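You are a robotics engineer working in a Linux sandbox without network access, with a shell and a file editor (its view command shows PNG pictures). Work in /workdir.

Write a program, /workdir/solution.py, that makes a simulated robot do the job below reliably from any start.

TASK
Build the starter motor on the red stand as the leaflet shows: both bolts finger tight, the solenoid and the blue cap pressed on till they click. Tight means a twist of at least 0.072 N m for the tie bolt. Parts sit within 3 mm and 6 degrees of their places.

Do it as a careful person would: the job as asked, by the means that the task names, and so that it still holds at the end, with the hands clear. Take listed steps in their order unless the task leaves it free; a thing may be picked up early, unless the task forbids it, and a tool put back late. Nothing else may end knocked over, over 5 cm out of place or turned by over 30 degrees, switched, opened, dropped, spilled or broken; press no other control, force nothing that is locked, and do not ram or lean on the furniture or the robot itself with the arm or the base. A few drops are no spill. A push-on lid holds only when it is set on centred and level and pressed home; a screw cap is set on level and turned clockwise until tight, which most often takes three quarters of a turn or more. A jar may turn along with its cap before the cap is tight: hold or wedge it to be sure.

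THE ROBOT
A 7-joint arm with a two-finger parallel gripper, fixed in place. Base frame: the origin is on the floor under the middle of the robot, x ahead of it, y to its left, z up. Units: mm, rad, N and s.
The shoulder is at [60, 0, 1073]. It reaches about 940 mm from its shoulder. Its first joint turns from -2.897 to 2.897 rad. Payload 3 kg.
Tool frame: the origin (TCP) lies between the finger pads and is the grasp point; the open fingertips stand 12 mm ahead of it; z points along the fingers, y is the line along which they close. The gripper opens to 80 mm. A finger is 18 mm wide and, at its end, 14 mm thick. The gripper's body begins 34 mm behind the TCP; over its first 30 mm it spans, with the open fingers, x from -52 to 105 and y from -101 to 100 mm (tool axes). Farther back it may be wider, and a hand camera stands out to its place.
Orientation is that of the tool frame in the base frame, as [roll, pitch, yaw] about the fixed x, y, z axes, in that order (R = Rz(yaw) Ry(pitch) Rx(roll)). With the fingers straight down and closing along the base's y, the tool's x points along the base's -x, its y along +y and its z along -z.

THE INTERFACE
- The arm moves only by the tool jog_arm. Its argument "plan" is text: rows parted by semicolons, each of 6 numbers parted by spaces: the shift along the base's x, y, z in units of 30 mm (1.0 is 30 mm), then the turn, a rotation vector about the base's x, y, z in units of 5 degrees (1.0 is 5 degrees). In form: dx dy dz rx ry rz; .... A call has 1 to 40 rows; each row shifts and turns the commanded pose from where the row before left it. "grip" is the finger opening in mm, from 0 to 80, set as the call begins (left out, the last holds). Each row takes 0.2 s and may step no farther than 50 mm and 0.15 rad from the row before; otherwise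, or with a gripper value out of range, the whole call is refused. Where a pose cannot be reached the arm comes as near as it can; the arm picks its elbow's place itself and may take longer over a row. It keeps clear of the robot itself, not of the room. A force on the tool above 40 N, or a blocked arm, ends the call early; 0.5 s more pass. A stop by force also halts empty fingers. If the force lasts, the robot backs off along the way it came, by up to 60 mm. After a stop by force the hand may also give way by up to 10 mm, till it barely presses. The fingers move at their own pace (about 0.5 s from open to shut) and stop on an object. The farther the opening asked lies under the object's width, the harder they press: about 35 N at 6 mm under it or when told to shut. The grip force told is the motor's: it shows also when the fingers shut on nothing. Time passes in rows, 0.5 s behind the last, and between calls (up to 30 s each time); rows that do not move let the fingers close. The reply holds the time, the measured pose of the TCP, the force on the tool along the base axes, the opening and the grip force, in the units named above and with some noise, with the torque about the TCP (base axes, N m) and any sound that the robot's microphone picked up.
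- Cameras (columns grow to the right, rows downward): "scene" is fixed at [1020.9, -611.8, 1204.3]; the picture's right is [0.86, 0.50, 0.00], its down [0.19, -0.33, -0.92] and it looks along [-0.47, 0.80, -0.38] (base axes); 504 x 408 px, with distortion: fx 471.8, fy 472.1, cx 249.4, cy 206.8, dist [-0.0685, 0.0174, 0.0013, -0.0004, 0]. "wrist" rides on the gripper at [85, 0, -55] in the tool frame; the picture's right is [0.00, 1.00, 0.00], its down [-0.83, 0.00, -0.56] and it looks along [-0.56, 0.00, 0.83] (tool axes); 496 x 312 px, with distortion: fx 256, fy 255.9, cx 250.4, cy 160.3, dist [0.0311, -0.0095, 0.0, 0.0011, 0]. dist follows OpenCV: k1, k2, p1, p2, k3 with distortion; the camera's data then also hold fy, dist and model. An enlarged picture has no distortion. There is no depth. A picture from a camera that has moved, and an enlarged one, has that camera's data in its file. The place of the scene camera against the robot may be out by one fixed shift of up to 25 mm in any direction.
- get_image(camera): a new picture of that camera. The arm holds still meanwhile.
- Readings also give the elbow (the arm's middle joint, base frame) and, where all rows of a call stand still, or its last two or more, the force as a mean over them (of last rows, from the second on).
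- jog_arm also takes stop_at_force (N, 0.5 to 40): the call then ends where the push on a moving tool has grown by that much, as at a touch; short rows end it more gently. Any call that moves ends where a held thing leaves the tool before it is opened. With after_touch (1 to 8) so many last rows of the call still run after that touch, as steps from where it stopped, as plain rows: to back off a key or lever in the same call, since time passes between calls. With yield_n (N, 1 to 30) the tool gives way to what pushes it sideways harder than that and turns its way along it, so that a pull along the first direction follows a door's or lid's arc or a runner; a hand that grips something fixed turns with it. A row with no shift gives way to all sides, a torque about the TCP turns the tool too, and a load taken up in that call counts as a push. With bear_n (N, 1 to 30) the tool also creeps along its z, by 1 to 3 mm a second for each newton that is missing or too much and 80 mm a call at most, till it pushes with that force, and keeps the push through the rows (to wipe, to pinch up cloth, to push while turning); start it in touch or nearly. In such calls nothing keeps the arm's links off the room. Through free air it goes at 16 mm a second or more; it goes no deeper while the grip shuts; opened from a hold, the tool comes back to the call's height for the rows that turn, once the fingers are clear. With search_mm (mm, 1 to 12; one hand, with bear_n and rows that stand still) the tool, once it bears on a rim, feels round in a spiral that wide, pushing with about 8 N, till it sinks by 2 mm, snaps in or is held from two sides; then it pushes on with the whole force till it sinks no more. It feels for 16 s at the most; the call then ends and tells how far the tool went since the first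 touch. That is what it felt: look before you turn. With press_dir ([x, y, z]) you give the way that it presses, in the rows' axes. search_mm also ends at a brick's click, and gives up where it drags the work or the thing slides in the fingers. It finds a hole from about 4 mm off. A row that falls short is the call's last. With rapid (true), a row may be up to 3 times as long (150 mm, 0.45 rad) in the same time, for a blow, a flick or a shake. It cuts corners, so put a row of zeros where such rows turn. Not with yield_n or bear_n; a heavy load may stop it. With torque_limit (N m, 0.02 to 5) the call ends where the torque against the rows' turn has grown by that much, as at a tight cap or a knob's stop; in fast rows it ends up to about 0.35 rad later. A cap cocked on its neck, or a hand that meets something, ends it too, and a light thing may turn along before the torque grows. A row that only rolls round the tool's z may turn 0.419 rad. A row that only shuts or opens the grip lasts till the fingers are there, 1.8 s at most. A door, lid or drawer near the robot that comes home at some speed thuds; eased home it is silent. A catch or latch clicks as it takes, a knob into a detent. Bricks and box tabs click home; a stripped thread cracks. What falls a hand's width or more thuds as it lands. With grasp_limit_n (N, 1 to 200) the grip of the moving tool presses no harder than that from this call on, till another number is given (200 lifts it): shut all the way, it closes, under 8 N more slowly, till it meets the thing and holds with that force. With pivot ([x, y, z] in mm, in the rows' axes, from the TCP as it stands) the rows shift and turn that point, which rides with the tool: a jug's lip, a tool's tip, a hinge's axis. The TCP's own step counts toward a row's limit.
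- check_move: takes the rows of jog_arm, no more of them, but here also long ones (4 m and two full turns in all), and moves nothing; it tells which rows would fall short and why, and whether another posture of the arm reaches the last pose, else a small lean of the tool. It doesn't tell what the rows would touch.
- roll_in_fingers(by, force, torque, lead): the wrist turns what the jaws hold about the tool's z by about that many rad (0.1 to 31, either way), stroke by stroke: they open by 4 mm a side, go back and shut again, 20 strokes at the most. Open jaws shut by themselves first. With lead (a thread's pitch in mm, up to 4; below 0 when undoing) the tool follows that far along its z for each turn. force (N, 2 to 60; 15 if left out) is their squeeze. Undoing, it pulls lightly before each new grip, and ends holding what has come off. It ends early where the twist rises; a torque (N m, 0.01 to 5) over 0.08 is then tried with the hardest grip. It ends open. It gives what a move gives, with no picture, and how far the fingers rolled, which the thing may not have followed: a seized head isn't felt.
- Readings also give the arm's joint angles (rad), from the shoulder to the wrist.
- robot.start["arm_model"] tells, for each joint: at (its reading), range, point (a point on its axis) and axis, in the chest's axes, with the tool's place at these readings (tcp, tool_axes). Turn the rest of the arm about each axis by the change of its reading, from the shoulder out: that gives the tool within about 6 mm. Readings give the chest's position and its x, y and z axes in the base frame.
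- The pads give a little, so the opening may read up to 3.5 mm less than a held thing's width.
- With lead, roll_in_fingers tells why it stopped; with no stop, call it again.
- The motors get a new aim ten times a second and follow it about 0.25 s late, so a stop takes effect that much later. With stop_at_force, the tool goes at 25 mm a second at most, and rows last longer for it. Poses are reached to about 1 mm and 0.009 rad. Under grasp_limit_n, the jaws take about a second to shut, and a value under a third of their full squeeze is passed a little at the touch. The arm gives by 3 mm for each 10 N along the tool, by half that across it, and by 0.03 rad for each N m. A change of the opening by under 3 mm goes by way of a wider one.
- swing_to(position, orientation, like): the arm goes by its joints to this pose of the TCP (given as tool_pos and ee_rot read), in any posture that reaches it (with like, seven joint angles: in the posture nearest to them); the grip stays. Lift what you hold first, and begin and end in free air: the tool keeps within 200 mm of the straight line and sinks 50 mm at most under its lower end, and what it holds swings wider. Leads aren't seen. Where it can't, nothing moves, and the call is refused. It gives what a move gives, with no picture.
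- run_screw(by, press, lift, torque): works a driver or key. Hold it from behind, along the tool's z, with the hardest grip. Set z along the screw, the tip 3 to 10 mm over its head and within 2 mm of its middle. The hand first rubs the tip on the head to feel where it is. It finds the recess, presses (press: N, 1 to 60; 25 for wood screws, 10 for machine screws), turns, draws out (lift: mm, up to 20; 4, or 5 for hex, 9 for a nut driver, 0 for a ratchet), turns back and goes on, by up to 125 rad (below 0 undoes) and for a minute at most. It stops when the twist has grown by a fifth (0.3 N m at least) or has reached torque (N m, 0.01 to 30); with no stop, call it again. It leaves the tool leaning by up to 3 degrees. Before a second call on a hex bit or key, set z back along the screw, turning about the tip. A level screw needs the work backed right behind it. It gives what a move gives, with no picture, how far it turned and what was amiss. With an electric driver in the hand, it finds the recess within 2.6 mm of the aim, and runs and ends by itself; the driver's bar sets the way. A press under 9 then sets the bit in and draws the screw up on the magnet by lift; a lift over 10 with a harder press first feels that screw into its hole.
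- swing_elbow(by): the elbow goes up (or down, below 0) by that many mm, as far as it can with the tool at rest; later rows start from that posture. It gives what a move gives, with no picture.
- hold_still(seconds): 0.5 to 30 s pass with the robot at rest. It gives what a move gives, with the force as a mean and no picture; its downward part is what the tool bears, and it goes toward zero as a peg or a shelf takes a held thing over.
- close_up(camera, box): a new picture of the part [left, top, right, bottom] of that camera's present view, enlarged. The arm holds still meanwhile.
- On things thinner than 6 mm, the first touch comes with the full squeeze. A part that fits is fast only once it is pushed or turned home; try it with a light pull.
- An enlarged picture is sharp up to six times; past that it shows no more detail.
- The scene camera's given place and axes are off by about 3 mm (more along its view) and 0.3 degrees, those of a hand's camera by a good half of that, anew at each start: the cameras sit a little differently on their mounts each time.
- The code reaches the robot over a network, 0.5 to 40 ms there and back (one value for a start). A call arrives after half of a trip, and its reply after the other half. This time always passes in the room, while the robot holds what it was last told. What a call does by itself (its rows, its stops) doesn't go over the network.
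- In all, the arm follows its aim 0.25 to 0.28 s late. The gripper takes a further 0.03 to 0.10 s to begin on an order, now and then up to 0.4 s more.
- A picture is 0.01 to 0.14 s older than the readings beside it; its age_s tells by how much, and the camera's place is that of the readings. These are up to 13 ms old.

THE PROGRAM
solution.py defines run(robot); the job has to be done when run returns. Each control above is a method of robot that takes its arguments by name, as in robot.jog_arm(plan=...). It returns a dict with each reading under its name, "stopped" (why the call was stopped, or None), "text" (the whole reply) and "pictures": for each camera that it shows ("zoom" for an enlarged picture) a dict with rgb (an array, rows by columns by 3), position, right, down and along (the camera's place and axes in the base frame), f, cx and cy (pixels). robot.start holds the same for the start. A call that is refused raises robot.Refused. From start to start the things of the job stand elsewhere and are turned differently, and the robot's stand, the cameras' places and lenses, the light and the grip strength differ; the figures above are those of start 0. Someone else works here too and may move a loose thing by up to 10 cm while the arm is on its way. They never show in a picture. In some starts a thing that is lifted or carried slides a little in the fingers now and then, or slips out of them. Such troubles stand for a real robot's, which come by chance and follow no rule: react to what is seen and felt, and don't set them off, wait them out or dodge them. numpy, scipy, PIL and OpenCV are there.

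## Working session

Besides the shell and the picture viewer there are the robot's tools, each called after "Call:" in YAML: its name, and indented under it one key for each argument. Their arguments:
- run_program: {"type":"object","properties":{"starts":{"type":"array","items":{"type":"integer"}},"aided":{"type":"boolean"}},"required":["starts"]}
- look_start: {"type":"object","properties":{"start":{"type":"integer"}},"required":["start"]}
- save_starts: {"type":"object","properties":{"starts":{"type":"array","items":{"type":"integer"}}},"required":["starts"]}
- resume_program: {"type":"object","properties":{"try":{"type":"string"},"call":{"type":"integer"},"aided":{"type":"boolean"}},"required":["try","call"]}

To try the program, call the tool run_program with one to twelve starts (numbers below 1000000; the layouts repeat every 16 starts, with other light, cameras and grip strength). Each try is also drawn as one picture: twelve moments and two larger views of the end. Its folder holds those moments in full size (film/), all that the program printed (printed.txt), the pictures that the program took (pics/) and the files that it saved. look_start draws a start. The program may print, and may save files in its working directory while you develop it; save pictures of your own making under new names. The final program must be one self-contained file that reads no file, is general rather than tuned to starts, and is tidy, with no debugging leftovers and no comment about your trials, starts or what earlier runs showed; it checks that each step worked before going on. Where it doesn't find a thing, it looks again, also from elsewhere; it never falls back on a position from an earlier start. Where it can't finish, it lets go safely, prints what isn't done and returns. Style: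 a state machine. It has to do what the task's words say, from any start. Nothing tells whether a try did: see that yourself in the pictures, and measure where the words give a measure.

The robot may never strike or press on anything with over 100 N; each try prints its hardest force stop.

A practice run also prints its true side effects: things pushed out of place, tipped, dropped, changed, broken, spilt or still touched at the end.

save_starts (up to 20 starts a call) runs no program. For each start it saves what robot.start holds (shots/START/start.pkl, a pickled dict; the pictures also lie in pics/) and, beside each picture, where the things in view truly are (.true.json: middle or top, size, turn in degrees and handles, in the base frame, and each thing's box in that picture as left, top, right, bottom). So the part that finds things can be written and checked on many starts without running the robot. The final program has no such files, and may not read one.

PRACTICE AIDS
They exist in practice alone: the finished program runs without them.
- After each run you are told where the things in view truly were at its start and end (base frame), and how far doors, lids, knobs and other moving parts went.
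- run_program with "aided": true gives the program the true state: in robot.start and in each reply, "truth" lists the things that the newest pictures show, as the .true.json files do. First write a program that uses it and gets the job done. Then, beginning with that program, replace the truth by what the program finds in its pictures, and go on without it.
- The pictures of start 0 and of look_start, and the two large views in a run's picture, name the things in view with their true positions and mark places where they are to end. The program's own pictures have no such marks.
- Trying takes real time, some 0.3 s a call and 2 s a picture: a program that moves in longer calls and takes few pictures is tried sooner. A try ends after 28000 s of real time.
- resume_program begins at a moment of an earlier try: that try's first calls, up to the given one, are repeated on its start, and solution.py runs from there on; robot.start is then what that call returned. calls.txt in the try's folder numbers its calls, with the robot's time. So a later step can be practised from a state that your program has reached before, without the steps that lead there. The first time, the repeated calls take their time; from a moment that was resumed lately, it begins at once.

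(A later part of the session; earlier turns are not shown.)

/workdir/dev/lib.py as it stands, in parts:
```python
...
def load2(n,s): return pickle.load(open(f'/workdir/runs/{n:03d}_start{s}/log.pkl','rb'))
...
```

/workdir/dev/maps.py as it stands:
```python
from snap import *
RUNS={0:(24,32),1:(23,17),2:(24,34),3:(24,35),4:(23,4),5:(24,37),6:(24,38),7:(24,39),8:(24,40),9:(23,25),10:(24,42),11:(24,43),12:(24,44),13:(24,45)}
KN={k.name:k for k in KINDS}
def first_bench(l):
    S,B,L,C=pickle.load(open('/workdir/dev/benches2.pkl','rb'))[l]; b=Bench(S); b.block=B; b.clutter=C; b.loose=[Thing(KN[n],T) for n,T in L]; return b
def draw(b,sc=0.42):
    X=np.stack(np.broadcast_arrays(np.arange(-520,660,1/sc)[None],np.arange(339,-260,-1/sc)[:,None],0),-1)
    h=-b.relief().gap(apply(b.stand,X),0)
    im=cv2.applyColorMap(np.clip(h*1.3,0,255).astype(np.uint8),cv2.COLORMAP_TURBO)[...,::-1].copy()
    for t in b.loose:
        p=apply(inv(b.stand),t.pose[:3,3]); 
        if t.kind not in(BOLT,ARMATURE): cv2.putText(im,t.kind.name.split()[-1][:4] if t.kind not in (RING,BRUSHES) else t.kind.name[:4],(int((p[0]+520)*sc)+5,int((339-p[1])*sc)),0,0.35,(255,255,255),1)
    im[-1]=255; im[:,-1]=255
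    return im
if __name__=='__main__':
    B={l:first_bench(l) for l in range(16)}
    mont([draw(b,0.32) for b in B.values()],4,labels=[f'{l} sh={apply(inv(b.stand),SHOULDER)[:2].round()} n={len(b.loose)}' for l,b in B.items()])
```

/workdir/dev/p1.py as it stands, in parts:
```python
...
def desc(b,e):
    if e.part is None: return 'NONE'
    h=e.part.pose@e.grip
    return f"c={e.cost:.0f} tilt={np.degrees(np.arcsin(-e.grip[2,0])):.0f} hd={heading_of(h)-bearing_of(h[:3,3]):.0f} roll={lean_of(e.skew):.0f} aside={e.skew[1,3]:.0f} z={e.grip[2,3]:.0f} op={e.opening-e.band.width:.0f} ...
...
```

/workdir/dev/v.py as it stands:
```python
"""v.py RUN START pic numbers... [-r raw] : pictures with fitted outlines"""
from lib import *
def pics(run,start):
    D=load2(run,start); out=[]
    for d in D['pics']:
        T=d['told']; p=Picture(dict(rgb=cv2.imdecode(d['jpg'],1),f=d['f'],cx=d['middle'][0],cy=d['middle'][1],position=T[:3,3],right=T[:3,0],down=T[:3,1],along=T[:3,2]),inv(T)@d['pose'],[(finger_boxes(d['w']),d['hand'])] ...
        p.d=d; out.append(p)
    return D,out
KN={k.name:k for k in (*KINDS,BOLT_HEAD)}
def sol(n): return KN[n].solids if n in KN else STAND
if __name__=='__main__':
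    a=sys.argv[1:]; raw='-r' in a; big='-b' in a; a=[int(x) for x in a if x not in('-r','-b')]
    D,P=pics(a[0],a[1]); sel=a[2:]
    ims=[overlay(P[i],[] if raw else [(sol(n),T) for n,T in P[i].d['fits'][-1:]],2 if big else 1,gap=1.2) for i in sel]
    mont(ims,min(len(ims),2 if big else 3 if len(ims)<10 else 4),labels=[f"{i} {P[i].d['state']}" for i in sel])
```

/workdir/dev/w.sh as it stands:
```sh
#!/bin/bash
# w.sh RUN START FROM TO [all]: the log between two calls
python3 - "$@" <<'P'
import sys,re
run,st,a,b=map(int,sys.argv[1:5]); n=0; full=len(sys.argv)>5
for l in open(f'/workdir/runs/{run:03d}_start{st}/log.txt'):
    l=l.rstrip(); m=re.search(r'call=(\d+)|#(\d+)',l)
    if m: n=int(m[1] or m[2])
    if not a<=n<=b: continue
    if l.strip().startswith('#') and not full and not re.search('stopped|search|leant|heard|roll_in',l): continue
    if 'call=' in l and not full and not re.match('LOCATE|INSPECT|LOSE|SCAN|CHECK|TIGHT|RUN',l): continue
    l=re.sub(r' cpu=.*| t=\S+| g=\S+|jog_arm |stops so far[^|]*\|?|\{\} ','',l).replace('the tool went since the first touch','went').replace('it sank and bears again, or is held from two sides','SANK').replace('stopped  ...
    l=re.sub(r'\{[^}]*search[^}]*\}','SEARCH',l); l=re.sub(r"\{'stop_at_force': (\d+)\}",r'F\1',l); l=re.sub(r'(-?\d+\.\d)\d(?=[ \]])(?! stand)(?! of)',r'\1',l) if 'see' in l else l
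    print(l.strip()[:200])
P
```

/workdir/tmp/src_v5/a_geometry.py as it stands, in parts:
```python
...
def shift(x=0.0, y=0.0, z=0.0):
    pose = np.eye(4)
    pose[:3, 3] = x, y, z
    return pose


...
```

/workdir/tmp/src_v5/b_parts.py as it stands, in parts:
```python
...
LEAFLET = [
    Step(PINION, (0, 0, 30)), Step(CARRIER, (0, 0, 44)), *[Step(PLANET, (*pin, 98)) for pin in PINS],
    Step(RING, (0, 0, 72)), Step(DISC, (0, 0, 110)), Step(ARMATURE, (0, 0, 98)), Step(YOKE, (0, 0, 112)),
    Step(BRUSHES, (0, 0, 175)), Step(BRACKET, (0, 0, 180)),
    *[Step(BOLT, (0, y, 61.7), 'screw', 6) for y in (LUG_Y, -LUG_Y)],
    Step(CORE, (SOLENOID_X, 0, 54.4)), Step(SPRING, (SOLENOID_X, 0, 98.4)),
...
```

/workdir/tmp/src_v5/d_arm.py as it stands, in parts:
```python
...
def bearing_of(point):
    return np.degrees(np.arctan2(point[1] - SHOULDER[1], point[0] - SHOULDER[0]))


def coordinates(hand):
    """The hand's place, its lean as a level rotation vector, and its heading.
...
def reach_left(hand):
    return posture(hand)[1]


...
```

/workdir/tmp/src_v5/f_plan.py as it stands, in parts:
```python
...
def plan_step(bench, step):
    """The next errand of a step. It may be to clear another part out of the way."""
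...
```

View /workdir/runs/031_start85/film.png

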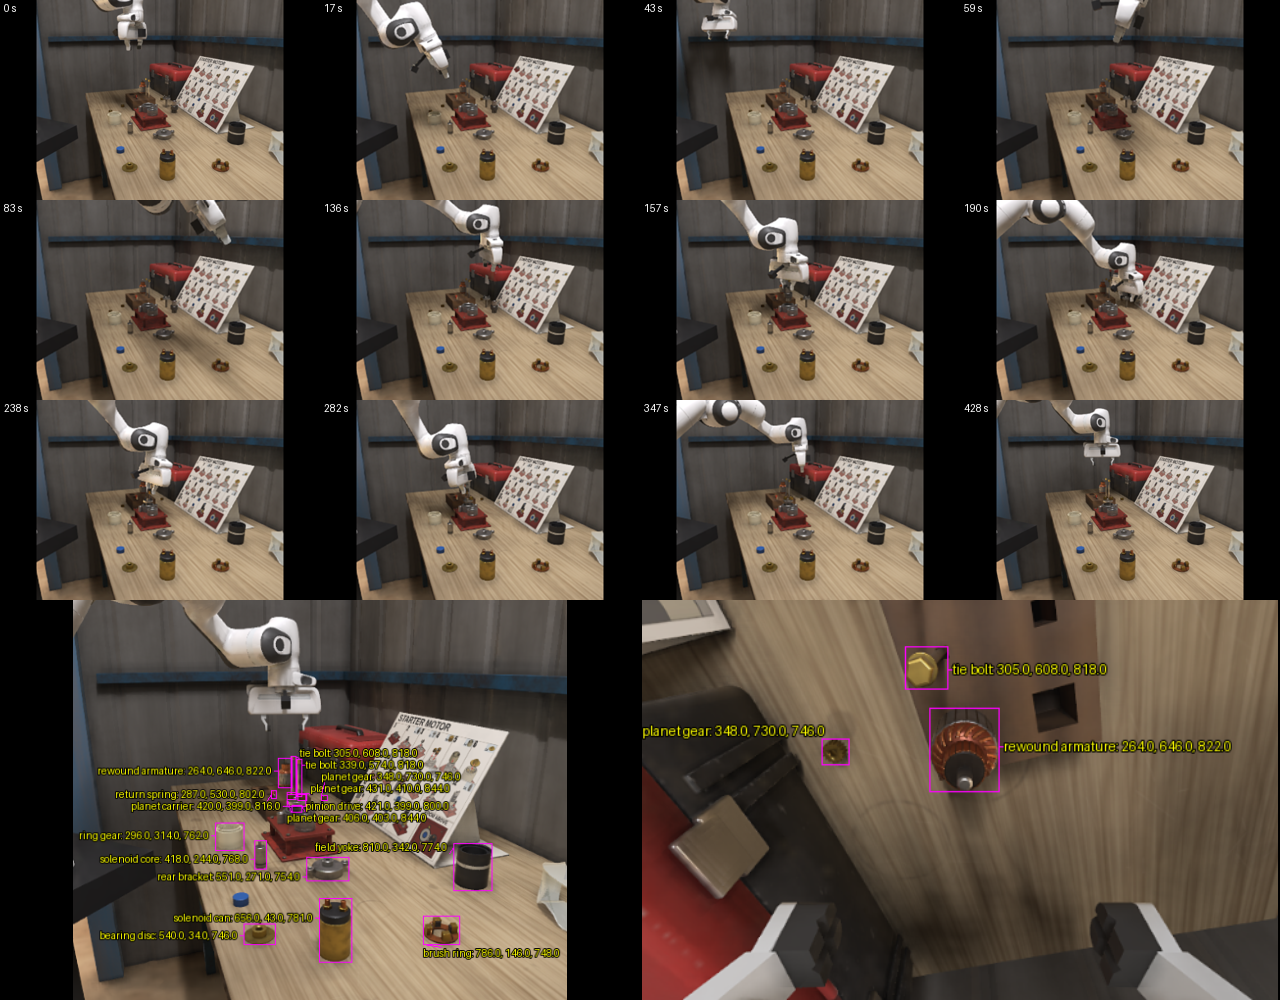

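```bash
cd /workdir/dev && cat > m1.py <<'E'
from p1 import *
import resource
def mem(): return resource.getrusage(resource.RUSAGE_SELF).ru_maxrss//1024
print(mem())
b=first_bench(5); print(mem())
for st in LEAFLET[:5]:
    for _ in range(3):
        t0=time.time(); e=plan_step(b,st); t=e.part; print(st.kind.name,desc(b,e),mem(),round(time.time()-t0,1))
        t.pose=e.place
        if e.final: break
    t.pose=b.stand@shift(*st.seat); b.loose.remove(t); b.fitted.append(t)
E
python3 m1.py; cat p1.py snap.py; cat exlib.py; cat mksv.py
```

```text
96
108
pinion drive c=7 tilt=-0 hd=-52 roll=0 aside=0 z=64 op=14 137 1.1
planet carrier c=3 tilt=-0 hd=9 roll=0 aside=0 z=54 op=14 140 1.2
planet gear c=6 tilt=-10 hd=19 roll=0 aside=0 z=15 op=14 175 14.0
planet gear c=9 tilt=10 hd=-30 roll=0 aside=0 z=15 op=14 175 12.2
planet gear c=29 tilt=-0 hd=32 roll=0 aside=0 z=90 op=14 219 30.0
planet gear c=47 tilt=5 hd=-9 roll=0 aside=24 z=18 op=62 219 5.7
from lib import *
class Grasp:
    def __init__(s,**k): pass
import lib; lib.Grasp=Grasp
import snap; snap.Grasp=Grasp
from maps import *
def seats(b,st):
    return [b.stand@shift(*st.seat)@shift(z=st.proud)@turn('z',y) for y in range(0,360,st.kind.period if st.kind.keyed else 15)]
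def desc(b,e):
    if e.part is None: return 'NONE'
    h=e.part.pose@e.grip
    return f"c={e.cost:.0f} tilt={np.degrees(np.arcsin(-e.grip[2,0])):.0f} hd={heading_of(h)-bearing_of(h[:3,3]):.0f} roll={lean_of(e.skew):.0f} aside={e.skew[1,3]:.0f} z={e.grip[2,3]:.0f} op={e.opening-e.band.width:.0f}"
if __name__=='__main__':
  B={l:first_bench(l) for l in RUNS}
  for l,b in B.items():
    t0=time.time()
    for st in LEAFLET:
        parts=[t for t in b.loose if t.kind is st.kind]
        if not parts: continue
        E=[plan_errand(b.relief(t),t,seats(b,st),True) for t in parts]
        i=int(np.argmin([e.cost for e in E])); e,t=E[i],parts[i]
        if e.cost>25:
            e2=plan_errand(b.relief(t),t,[s@turn('z',y) for s in b.free_spots(t,2) for y in range(0,360,30)])
            print(l,st.kind.name,apply(inv(b.stand),t.pose[:3,3])[:2].round(),'r',norm(t.pose[:2,3]-SHOULDER[:2]).round(),desc(b,e),'| via',desc(b,e2))
        b.loose.remove(t); t.pose=b.stand@shift(*st.seat); b.fitted.append(t)
    print(l,'t',round(time.time()-t0,1))
from lib import *
import zlib as _z
_src=open('t_log.py').read()
exec("def _enc"+_src.split("def _enc")[1].split("def _snap")[0])
exec("def _unpack"+_src.split("def _unpack")[1].split("_fs=")[0])
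def bench_at(D,n):
    d=[s for c,s in D['snaps'].items() if c<=n][-1]; memo={}
    b=Bench(d['stand'])
    b.clutter=np.frombuffer(_z.decompress(d['clutter']),np.uint8).reshape(b.clutter.shape).copy()
    for k,v in d['bench'].items(): setattr(b,k,_dec(v,memo))
    return b,_dec(d['job']['errand'],memo),_dec(d['job']['held'],memo)
def outlook_pics(D): return [_unpack(p) for h,t,p in D['outlooks']]
unpack=_unpack
from v import *
from snap import *
def load_case(name):
    X=pickle.load(open(f'/workdir/tmp/ex/{name}.pkl','rb')); b,e,h=bench_at(X,0); P=[]
    for d in X['pics']:
        T=d['told']; P.append(Picture(dict(rgb=cv2.imdecode(d['jpg'],1),f=d['f'],cx=d['middle'][0],cy=d['middle'][1],position=T[:3,3],right=T[:3,0],down=T[:3,1],along=T[:3,2]),inv(T)@d['pose'],[(finger_boxes(d['w']),d['hand'])]))
    A_=0;B_=0
    for p in P:
        r=unit(p.pose[:3,:3]@np.r_[(np.array(p.rgb.shape[1::-1])/2-p.middle)/p.f,1]); M=np.eye(3)-np.outer(r,r); A_=A_+M; B_=B_+M@p.eye
    c=np.linalg.solve(A_,B_)
    for p in P: p.screens+=b.solids_near(c,130)
    return b,e.part.kind,P,c,X['acc']
def names(): return sorted(f.split('/')[-1][:-4] for f in glob.glob('/workdir/tmp/ex/*.pkl'))
if __name__=='__main__':
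    ims=[];lab=[]
    for n in sys.argv[1:]:
        b,k,P,c,acc=load_case(n)
        for p in P[:2]: ims.append(cv2.resize(overlay(p,[],1).copy(),None,fx=.6,fy=.6,interpolation=cv2.INTER_AREA)); lab.append(n+' '+k.name)
    mont(ims,6,labels=lab)
def inspects(pat): return ['../in/'+f.split('/')[-1][:-4] for f in sorted(glob.glob(f'/workdir/tmp/in/{pat}*.pkl'))]
def survey_case(s):
    X=pickle.load(open(f'/workdir/tmp/sv/{s:03d}.pkl','rb')); b,e,h=bench_at(X,0); P=outlook_pics(X)
    for p in P: p.screens+=b.fixtures()+[(t.kind.solids,t.pose) for t in b.loose if t.kind is ARMATURE]
    return b,P
def surveys(): return sorted(int(f[-7:-4]) for f in glob.glob('/workdir/tmp/sv/*.pkl'))
from v import *
from snap import *
import os
os.makedirs('../tmp/sv',exist_ok=True)
for run in map(int,sys.argv[1:]):
  for d in sorted(glob.glob(f'/workdir/runs/{run:03d}_start*')):
    s=int(d.split('start')[1]); D=load2(run,s)
    c=next(c for c,x in D['snaps'].items() if x['state'] in('choose','locate'))
    pickle.dump(dict(snaps={0:D['snaps'][c]},outlooks=D['outlooks']),open(f'../tmp/sv/{s:03d}.pkl','wb'))
```

```bash
cd /workdir/dev && cat k4.py | head -30; python3 - <<'E'
from v import *
from maps import *
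D=load2(31,82)
np.set_printoptions(suppress=True,linewidth=200)
for n,st,r,aim,pose,aim2,el,j in D['errs']:
    if n>=455: print(n,st,r,np.degrees(j).round(),coordinates(pose).round(),round(bearing_of(pose[:3,3])),round(reach_left(pose)),np.round(el))
E
grep -E "#(485|486|490) " ../runs/031_start82/log.txt | cut -c1-700; python3 -c "
import cv2,glob
for f in sorted(glob.glob('/workdir/runs/031_start82/pics/*.png'))[::25]: print(cv2.imread(f).shape)"; ls /workdir/runs/031_start82/pics | wc -l
```

```text
from lib import *
from collections import defaultdict
for run in (27,30):
  for d in sorted(glob.glob(f'/workdir/runs/{run:03d}_start*')):
    s=int(d.split('start')[1]); E=load2(run,s)['errs']; out=[]; tw=False; low=defaultdict(list)
    for n,st,stop,aim,pose,aim2,elb,q in E:
        q=np.degrees(q); t=abs(q[4])>100 or abs(q[2])>75
        if t!=tw: out.append(f"{'IN' if t else 'out'}@{n}:{st[:5]} q3 {q[2]:.0f} q5 {q[4]:.0f} q6 {q[5]:.0f} L{180-lean_of(pose):.0f}" if t else f'out@{n}'); tw=t
        if q[5]<8 and not t: low[st[:5]].append(round(q[5]))
    print(run,s,'; '.join(out)[:330],{k:(len(v),min(v)) for k,v in low.items() if k!='calib'})
455 locate False [  33.   49.   24.   77.  -25.   57. -108.] [552. 562. 886.  -1.  -4. 170.] 49 50 [ 284.  183. 1223.]
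456 approach False [  22.   67.   35.   55.    0.   75. -109.] [562. 557. 856.  17.  30. 150.] 48 16 [ 336.  164. 1132.]
457 approach False [  26.   66.   28.   54.    8.   76. -112.] [563. 557. 855.  17.  30. 150.] 48 15 [ 329.  174. 1136.]
458 approach False [  26.   69.   28.   54.    8.   74. -113.] [562. 557. 826.  18.  30. 150.] 48 15 [ 332.  176. 1124.]
460 take False [  26.   70.   28.   53.    7.   74. -113.] [562. 557. 817.  18.  30. 150.] 48 14 [ 331.  175. 1118.]
461 take False [  26.   70.   28.   53.    7.   74. -113.] [562. 558. 817.  18.  30. 150.] 48 13 [ 331.  178. 1112.]
462 take False [  27.   73.   27.   50.    7.   73. -114.] [563. 558. 788.  18.  30. 150.] 48 9 [ 329.  183. 1090.]
463 take False [  27.   73.   27.   50.    7.   73. -114.] [562. 558. 788.  17.  30. 150.] 48 9 [ 330.  182. 1095.]
464 carry False [   9.   34.   34.  112.   27.   37. -104.] [494. 465. 880.  30.  17. 120.] 47 43 [ 282.   85. 1301.]
465 carry False [  18.   31.   25.  111.   35.   39. -109.] [494. 466. 881.  30.  17. 120.] 47 43 [ 267.  105. 1304.]
466 carry False [  18.   32.   25.  111.   35.   39. -109.] [495. 465. 872.  30.  18. 120.] 47 44 [ 270.  102. 1301.]
468 insert False [  18.   33.   25.  111.   35.   38. -109.] [496. 466. 869.  30.  17. 120.] 47 44 [ 271.  106. 1296.]
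469 insert True [  18.   36.   25.  110.   35.   36. -111.] [497. 465. 842.  30.  18. 120.] 47 40 [ 283.  109. 1286.]
470 release False [  18.   36.   25.  110.   35.   36. -111.] [497. 465. 842.  30.  18. 120.] 47 40 [ 283.  109. 1286.]
471 release False [  17.   32.   26.  111.   35.   39. -108.] [497. 465. 881.  30.  18. 120.] 47 42 [ 268.  101. 1304.]
473 inspect False [  17.   28.   26.  111.   34.   42. -106.] [497. 464. 913.  30.  18. 120.] 47 46 [ 256.   94. 1317.]
474 inspect False [  24.   33.   22.   97.    1.   61. -127.] [505. 464. 914.   3.  16. 170.] 46 47 [ 263.  127. 1294.]
476 locate False [63. 44.  4. 77. -2. 63. 22.] [348. 664. 903.  -3.   3.  45.] 67 48 [ 182.  253. 1242.]
478 approach False [ 93.  45. -30. 112. -19. -11.  47.] [336. 652. 843.  31. -26.  50.] 67 16 [  86.  274. 1248.]
480 take False [ 93.  46. -30. 112. -18. -11.  47.] [336. 653. 833.  31. -26.  50.] 67 15 [  84.  279. 1237.]
481 take False [ 93.  46. -30. 112. -18. -11.  47.] [336. 653. 833.  31. -26.  50.] 67 15 [  84.  279. 1237.]
482 take False [ 93.  46. -30. 112. -18. -12.  47.] [336. 652. 833.  31. -26.  50.] 67 15 [  84.  279. 1237.]
483 take False [ 93.  49. -30. 111. -17. -13.  48.] [336. 652. 816.  31. -26.  50.] 67 13 [  86.  286. 1225.]
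484 take False [ 93.  49. -30. 111. -18. -13.  47.] [336. 652. 816.  31. -26.  51.] 67 13 [  86.  287. 1229.]
485 carry True [   0.   39.   47.   96. -165.  -34.   96.] [438. 460. 981.  42.   4. 108.] 51 20 [ 303.   62. 1287.]
486 draw_back True [   0.   39.   47.   96. -165.  -34.   96.] [438. 460. 981.  42.   4. 107.] 51 20 [ 303.   62. 1287.]
487 carry True [  -0.   39.   48.   97. -164.  -33.   96.] [437. 460. 977.  42.   4. 107.] 51 23 [ 302.   60. 1286.]
488 draw_back True [  -1.   37.   48.   97. -164.  -33.   96.] [435. 460. 989.  42.   3. 107.] 51 20 [ 294.   60. 1292.]
489 carry True [  -0.   38.   48.   97. -164.  -33.   96.] [437. 459. 986.  42.   3. 107.] 51 21 [ 294.   59. 1288.]
490 carry True [108.  48. -63. 102. -92. -33. 118.] [336. 612. 933.  34. -21.  60.] 66 17 [  52.  272. 1254.]
491 let_go False [108.  49. -63. 102. -92. -33. 119.] [336. 612. 933.  34. -21.  60.] 66 17 [  50.  272. 1253.]
492 let_go True [109.  48. -65. 103. -92. -33. 119.] [337. 611. 943.  34. -22.  60.] 66 18 [  45.  267. 1255.]
    #485 jog_arm 36 {} t=1406.5 p=[437.9, 460.4, 981.2] F=[-0.4, -0.2, -0.8] w=11.0 g=21.3 stops so far: 1 | stopped in row 36: the arm was blocked; RESET
    #486 jog_arm 9 {} t=1407.5 p=[437.9, 460.4, 981.2] F=[0.9, 0.3, 0.3] w=11.0 g=20.6 out of reach, approached as far as the arm can: row 1 (row 1: joint 5, 6 at its end (1 is at the shoulder); short by 7.0 mm and 0.0 rad) | stops so far: 1
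    #490 jog_arm 20 {} t=1418.7 p=[336.4, 611.8, 933.0] F=[0.5, -1.3, 0.4] w=11.0 g=21.3 out of reach, approached as far as the arm can: row 17 (row 17: joint 6, 7 at its end (1 is at the shoulder); short by 10.0 mm and 0.035 rad) | stops so far: 1
(408, 504, 3)
(312, 496, 3)
(312, 496, 3)
(312, 496, 3)
(312, 496, 3)
(312, 496, 3)
272
```

```bash
cd /workdir/dev && cat v.py && python3 v.py 31 84 13 14 15 16 17 18 19 20 21 -r
```

```text
"""v.py RUN START pic numbers... [-r raw] : pictures with fitted outlines"""
from lib import *
def pics(run,start):
    D=load2(run,start); out=[]
    for d in D['pics']:
        T=d['told']; p=Picture(dict(rgb=cv2.imdecode(d['jpg'],1),f=d['f'],cx=d['middle'][0],cy=d['middle'][1],position=T[:3,3],right=T[:3,0],down=T[:3,1],along=T[:3,2]),inv(T)@d['pose'],[(finger_boxes(d['w']),d['hand'])] if d['hand'] is not None else [])
        p.d=d; out.append(p)
    return D,out
KN={k.name:k for k in (*KINDS,BOLT_HEAD)}
def sol(n): return KN[n].solids if n in KN else STAND
if __name__=='__main__':
    a=sys.argv[1:]; raw='-r' in a; big='-b' in a; a=[int(x) for x in a if x not in('-r','-b')]
    D,P=pics(a[0],a[1]); sel=a[2:]
    ims=[overlay(P[i],[] if raw else [(sol(n),T) for n,T in P[i].d['fits'][-1:]],2 if big else 1,gap=1.2) for i in sel]
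    mont(ims,min(len(ims),2 if big else 3 if len(ims)<10 else 4),labels=[f"{i} {P[i].d['state']}" for i in sel])
```

View /workdir/tmp/m.png

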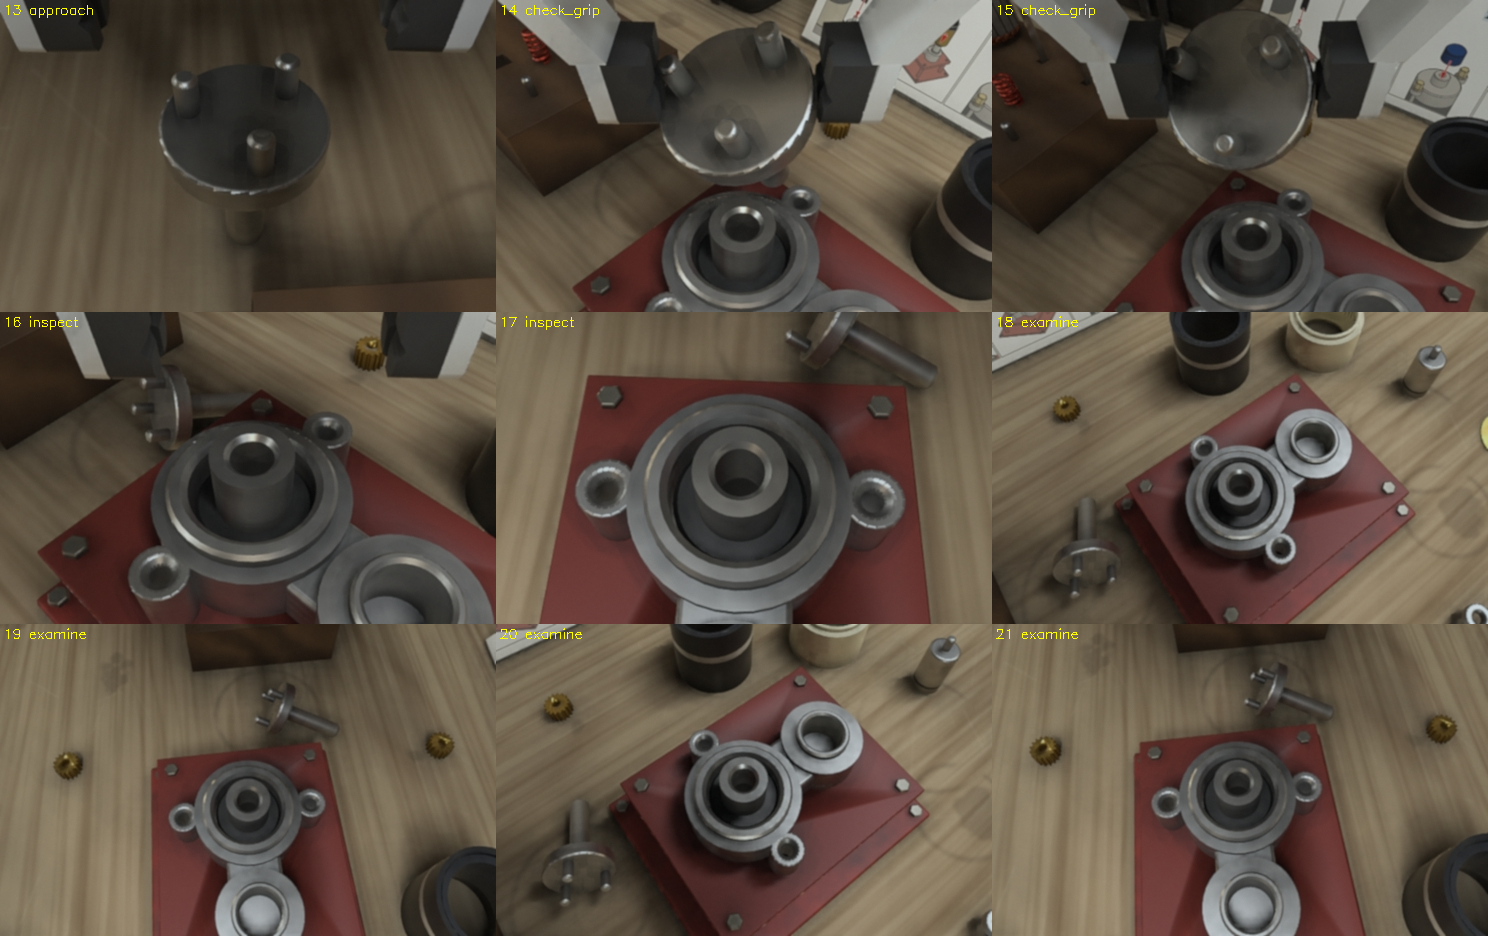

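```bash
cd /workdir && dev/w.sh 31 87 284 380 a | grep -v "^#.* 4 t=" | cut -c1-170
```

```text
TAKE brush ring call=284
#286 9 F5 p=[288.3, 552.9, 762.4] F=[0.4, -0.6, 0.5] w=60.8
#287 2 {'grip': 0.0} p=[288.3, 553.0, 762.4] F=[-0.4, 0.2, 0.3] w=46.9
CARRY brush ring call=287
#288 33 t=610.5 p=[421.8, 539.6, 984.4] F=[0.1, -0.2, -0.6] w=46.9
#289 swing_elbow 1 {'by': 200} p=[421.7, 539.5, 984.4] F=[0.0, 0.0, -1.2] w=46.9 out of reach, approached as far as the arm can: row 1
#290 6 t=613.0 p=[420.4, 540.1, 962.1] F=[-1.2, -0.2, -0.8] w=46.9
CHECK_GRIP brush ring call=290
see [54] 0.31 stand[-0.1 -0.0 199.5 -0.1 0.1 -177.1] grip[0.0 -0.2 1.1 0.0 0.0 -2.6]
see [54] 0.34 stand[0.5 -0.9 200.2 0.6 1.5 -179.5] grip[0.5 0.0 0.4 0.4 1.5 -0.2]
see [54] 0.34 stand[0.0 -0.4 200.3 -1.3 -0.5 -179.3] grip[0.9 0.0 0.3 0.3 -1.3 -0.4]
see [54] 0.31 stand[-1.8 1.4 196.8 -4.5 -3.6 -176.9] grip[-0.0 -0.0 3.9 0.5 -5.8 -2.6]
see [54] 0.27 stand[1.6 -2.1 202.1 3.6 4.2 -179.5] grip[0.6 0.0 -1.3 0.3 5.5 -0.0]
INSERT brush ring call=291
#294 21 F8 p=[420.0, 539.8, 940.0] F=[-0.4, 0.2, 1.0] w=46.9 row 20: TOUCH
#295 6 t=624.9 p=[420.2, 540.0, 939.8] F=[-1.5, -1.5, 7.9] w=46.9
#296 5 t=626.4 p=[420.1, 539.4, 940.1] F=[-0.5, 1.9, 0.1] w=46.9
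#297 4 SEARCH p=[421.2, 541.6, 936.9] F=[0.7, -0.2, 5.8] w=46.8 went: [1.0, 1.6, -2.8]
RELEASE brush ring call=297
#298 2 {'grip': 53.0} p=[421.4, 541.8, 936.7] F=[0.4, 0.5, 0.1] w=53.0
#299 7 t=647.4 p=[420.8, 542.3, 952.2] F=[0.1, -0.1, -0.5] w=53.0
INSPECT brush ring call=299
#302 15 {'grip': 80.0} p=[400.4, 560.8, 989.7] F=[-0.2, -0.4, -0.1] w=79.9
see [55, 56] 0.62 stand[0.7 0.3 175.2 0.0 -0.0 174.4]
AGAIN the part does not sit right
LOCATE brush ring call=303
#304 15 {'grip': 80.0} p=[422.6, 556.6, 1019.1] F=[0.0, -0.3, -0.3] w=79.9
#306 swing_elbow 1 {'by': 200} p=[422.6, 556.6, 1019.1] F=[-0.3, -0.6, 0.1] w=79.9 out of reach, approached as far as the arm can: row 1
see [57] 0.64 stand[0.6 0.1 175.2 0.0 -0.0 174.3]
see [57] 0.66 stand[0.6 0.2 175.2 -0.3 -0.3 174.2]
APPROACH brush ring call=306
brush ring cost 5.4 tilt 0 lean 1>0 partlean 1>0 w47 z21 open 61.0 skew 0,0
#307 9 {'grip': 61.0} p=[421.5, 540.1, 957.8] F=[0.0, -0.4, -0.6] w=61.0
see [58] 0.53 stand[0.6 0.2 175.2 -0.4 0.0 174.4]
TAKE brush ring call=308
#310 8 F5 p=[421.7, 540.0, 937.2] F=[0.4, -0.4, 0.8] w=61.0
#311 2 {'grip': 0.0} p=[422.1, 540.5, 937.3] F=[-0.9, -0.3, 3.0] w=46.5
#312 9 t=675.2 p=[421.3, 540.0, 972.0] F=[-0.4, 0.2, -0.8] w=46.5
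CARRY brush ring call=312
#313 2 t=676.4 p=[421.3, 540.7, 985.7] F=[0.8, -1.2, 0.2] w=46.5
#314 swing_elbow 1 {'by': 200} p=[420.9, 541.1, 985.9] F=[-0.7, -0.3, 0.2] w=46.5 out of reach, approached as far as the arm can: row 1
#315 6 t=679.5 p=[420.9, 540.5, 960.2] F=[-0.2, -0.7, -0.4] w=46.5
CHECK_GRIP brush ring call=315
see [59] 0.47 stand[0.4 0.0 197.3 -0.2 0.1 179.8] grip[0.8 -0.2 1.4 -0.0 -0.3 0.3]
INSERT brush ring call=316
#321 21 F8 p=[420.5, 541.3, 937.3] F=[0.5, -0.9, 0.3] w=46.5 row 21: TOUCH
RELEASE brush ring call=321
#322 2 {'grip': 53.0} p=[420.0, 541.4, 937.1] F=[-0.2, -0.1, 0.1] w=52.5
#323 8 t=695.5 p=[419.3, 541.0, 958.4] F=[-0.6, -0.9, 0.5] w=52.5
INSPECT brush ring call=323
#326 15 {'grip': 80.0} p=[398.6, 557.6, 994.2] F=[1.0, -0.4, -0.4] w=79.8
see [60, 61] 0.65 stand[-0.3 0.1 174.9 0.1 0.0 -179.5]
TICK_OFF brush ring call=327
CHOOSE rear bracket call=327
LOCATE rear bracket call=327
#328 40 {'grip': 80.0} p=[620.1, 140.0, 857.6] F=[0.0, -0.2, -0.3] w=79.8
#329 1 {'grip': 80.0} p=[620.0, 140.2, 858.9] F=[-0.1, 0.0, -0.8] w=79.8
see [62] 0.76 stand[405.1 -146.5 0.0 0.0 0.0 106.0]
APPROACH rear bracket call=330
rear bracket cost 4.0 tilt 0 lean 0>0 partlean 0>0 w22 z31 open 36.0 skew 0,0
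#331 9 {'grip': 36.0} p=[604.2, 151.0, 795.3] F=[0.2, -1.2, 0.1] w=35.8
see [63] 0.66 stand[405.2 -146.4 0.0 0.0 0.0 105.6]
TAKE rear bracket call=332
#334 8 F5 p=[604.8, 149.7, 771.4] F=[-0.3, 0.5, 0.2] w=35.8
#335 2 {'grip': 0.0} p=[604.8, 149.7, 771.4] F=[0.2, -0.6, -0.1] w=21.3
CARRY rear bracket call=335
#336 40 t=733.7 p=[422.8, 540.0, 992.6] F=[0.9, 0.3, -1.9] w=21.3
CHECK_GRIP rear bracket call=337
see [64] 0.69 stand[1.4 0.7 215.2 -0.1 -0.1 179.6] grip[1.3 -0.5 0.5 0.0 -0.0 0.1]
INSERT rear bracket call=338
#343 25 F8 p=[422.1, 540.9, 951.1] F=[0.0, 0.1, 0.5] w=21.7 row 25: TOUCH
RELEASE rear bracket call=343
#344 2 {'grip': 28.0} p=[422.1, 540.9, 951.1] F=[0.2, 0.0, 0.6] w=28.3
#345 9 t=752.2 p=[421.5, 539.7, 976.7] F=[-1.4, -0.4, 0.3] w=28.3
INSPECT rear bracket call=345
#348 15 {'grip': 80.0} p=[418.9, 567.7, 1011.3] F=[0.7, -0.3, -0.4] w=79.8
see [65, 66] 0.72 stand[0.4 0.2 179.9 0.1 -0.0 179.9]
TICK_OFF rear bracket call=349
CHOOSE tie bolt call=349
LOCATE tie bolt call=349
#350 16 {'grip': 80.0} p=[337.2, 714.8, 982.7] F=[-0.4, 0.5, 0.0] w=79.8
see [67] 0.51 stand[-180.4 66.7 5.0 0.0 0.0 3.1]
see [67] 0.63 stand[-182.1 66.2 5.0 -0.1 0.8 3.2]
APPROACH tie bolt call=351
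tie bolt cost 3.8 tilt 0 lean 1>0 partlean 1>0 w10 z150 open 24.0 skew 0,0
#352 9 {'grip': 24.0} p=[341.1, 713.0, 918.4] F=[-0.6, 0.6, 0.2] w=23.9
see [68] 0.64 stand[-182.6 65.7 5.0 -0.2 1.0 3.1]
TAKE tie bolt call=353
#358 8 F5 p=[340.8, 713.6, 895.0] F=[-0.4, -0.7, -0.2] w=23.9
#359 2 {'grip': 0.0} p=[340.7, 713.7, 895.0] F=[0.1, -0.3, 0.0] w=9.1
#360 12 t=784.0 p=[340.8, 713.5, 944.3] F=[0.5, -0.3, -0.3] w=9.5
CARRY tie bolt call=360
#361 29 t=792.0 p=[446.8, 565.6, 1104.2] F=[0.2, 0.0, -0.4] w=9.5
CHECK_GRIP tie bolt call=362
see [69] 0.52 stand[-0.3 36.5 206.7 -0.1 -0.1 47.6] grip[-0.5 0.3 0.6 -0.0 -0.0 -17.8]
INSERT tie bolt call=363
#366 40 F8 p=[447.3, 565.1, 1087.9] F=[-0.3, -0.6, 0.9] w=9.5 row 11: TOUCH
#367 6 t=802.8 p=[447.1, 564.8, 1087.8] F=[-0.3, 0.7, 6.8] w=9.5
#368 5 t=804.5 p=[447.1, 565.2, 1087.9] F=[-0.4, 0.8, 2.2] w=9.5
#369 4 SEARCH p=[448.3, 567.4, 1087.4] F=[-0.2, -0.7, 7.0] w=9.5 went: [1.3, 2.2, -0.6]
#370 6 t=823.5 p=[447.9, 567.1, 1093.3] F=[0.4, 0.1, 0.7] w=9.5
AGAIN the part would not go in
CHECK_GRIP tie bolt call=370
see [70] 0.58 stand[-0.8 39.0 203.1 0.1 0.2 23.5] grip[-0.5 -0.2 -0.0 -0.1 -0.0 6.1]
INSERT tie bolt call=371
#375 40 F8 p=[446.9, 566.3, 1087.5] F=[-0.4, 0.3, 0.9] w=9.5 row 8: TOUCH
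#376 6 t=833.0 p=[446.6, 566.2, 1087.5] F=[-0.2, -0.3, 6.9] w=9.5
#377 5 t=834.8 p=[446.5, 565.9, 1087.5] F=[0.7, 0.8, 2.1] w=9.5
#378 4 SEARCH p=[448.1, 567.6, 1087.5] F=[-1.0, -0.2, 7.4] w=9.5 went: [1.8, 1.6, -0.2]
#379 5 t=853.7 p=[448.3, 567.2, 1091.7] F=[0.7, -0.3, -0.8] w=9.5
AGAIN the part would not go in
CHECK_GRIP tie bolt call=379
see [71] 0.56 stand[-0.6 39.4 202.1 0.2 0.1 41.3] grip[-0.5 -0.3 -0.6 -0.1 -0.1 -11.7]
INSERT tie bolt call=380
```

```bash
cd /workdir/dev && python3 v.py 31 87 69 70 72 73 -b
```

```text
(no output)
```

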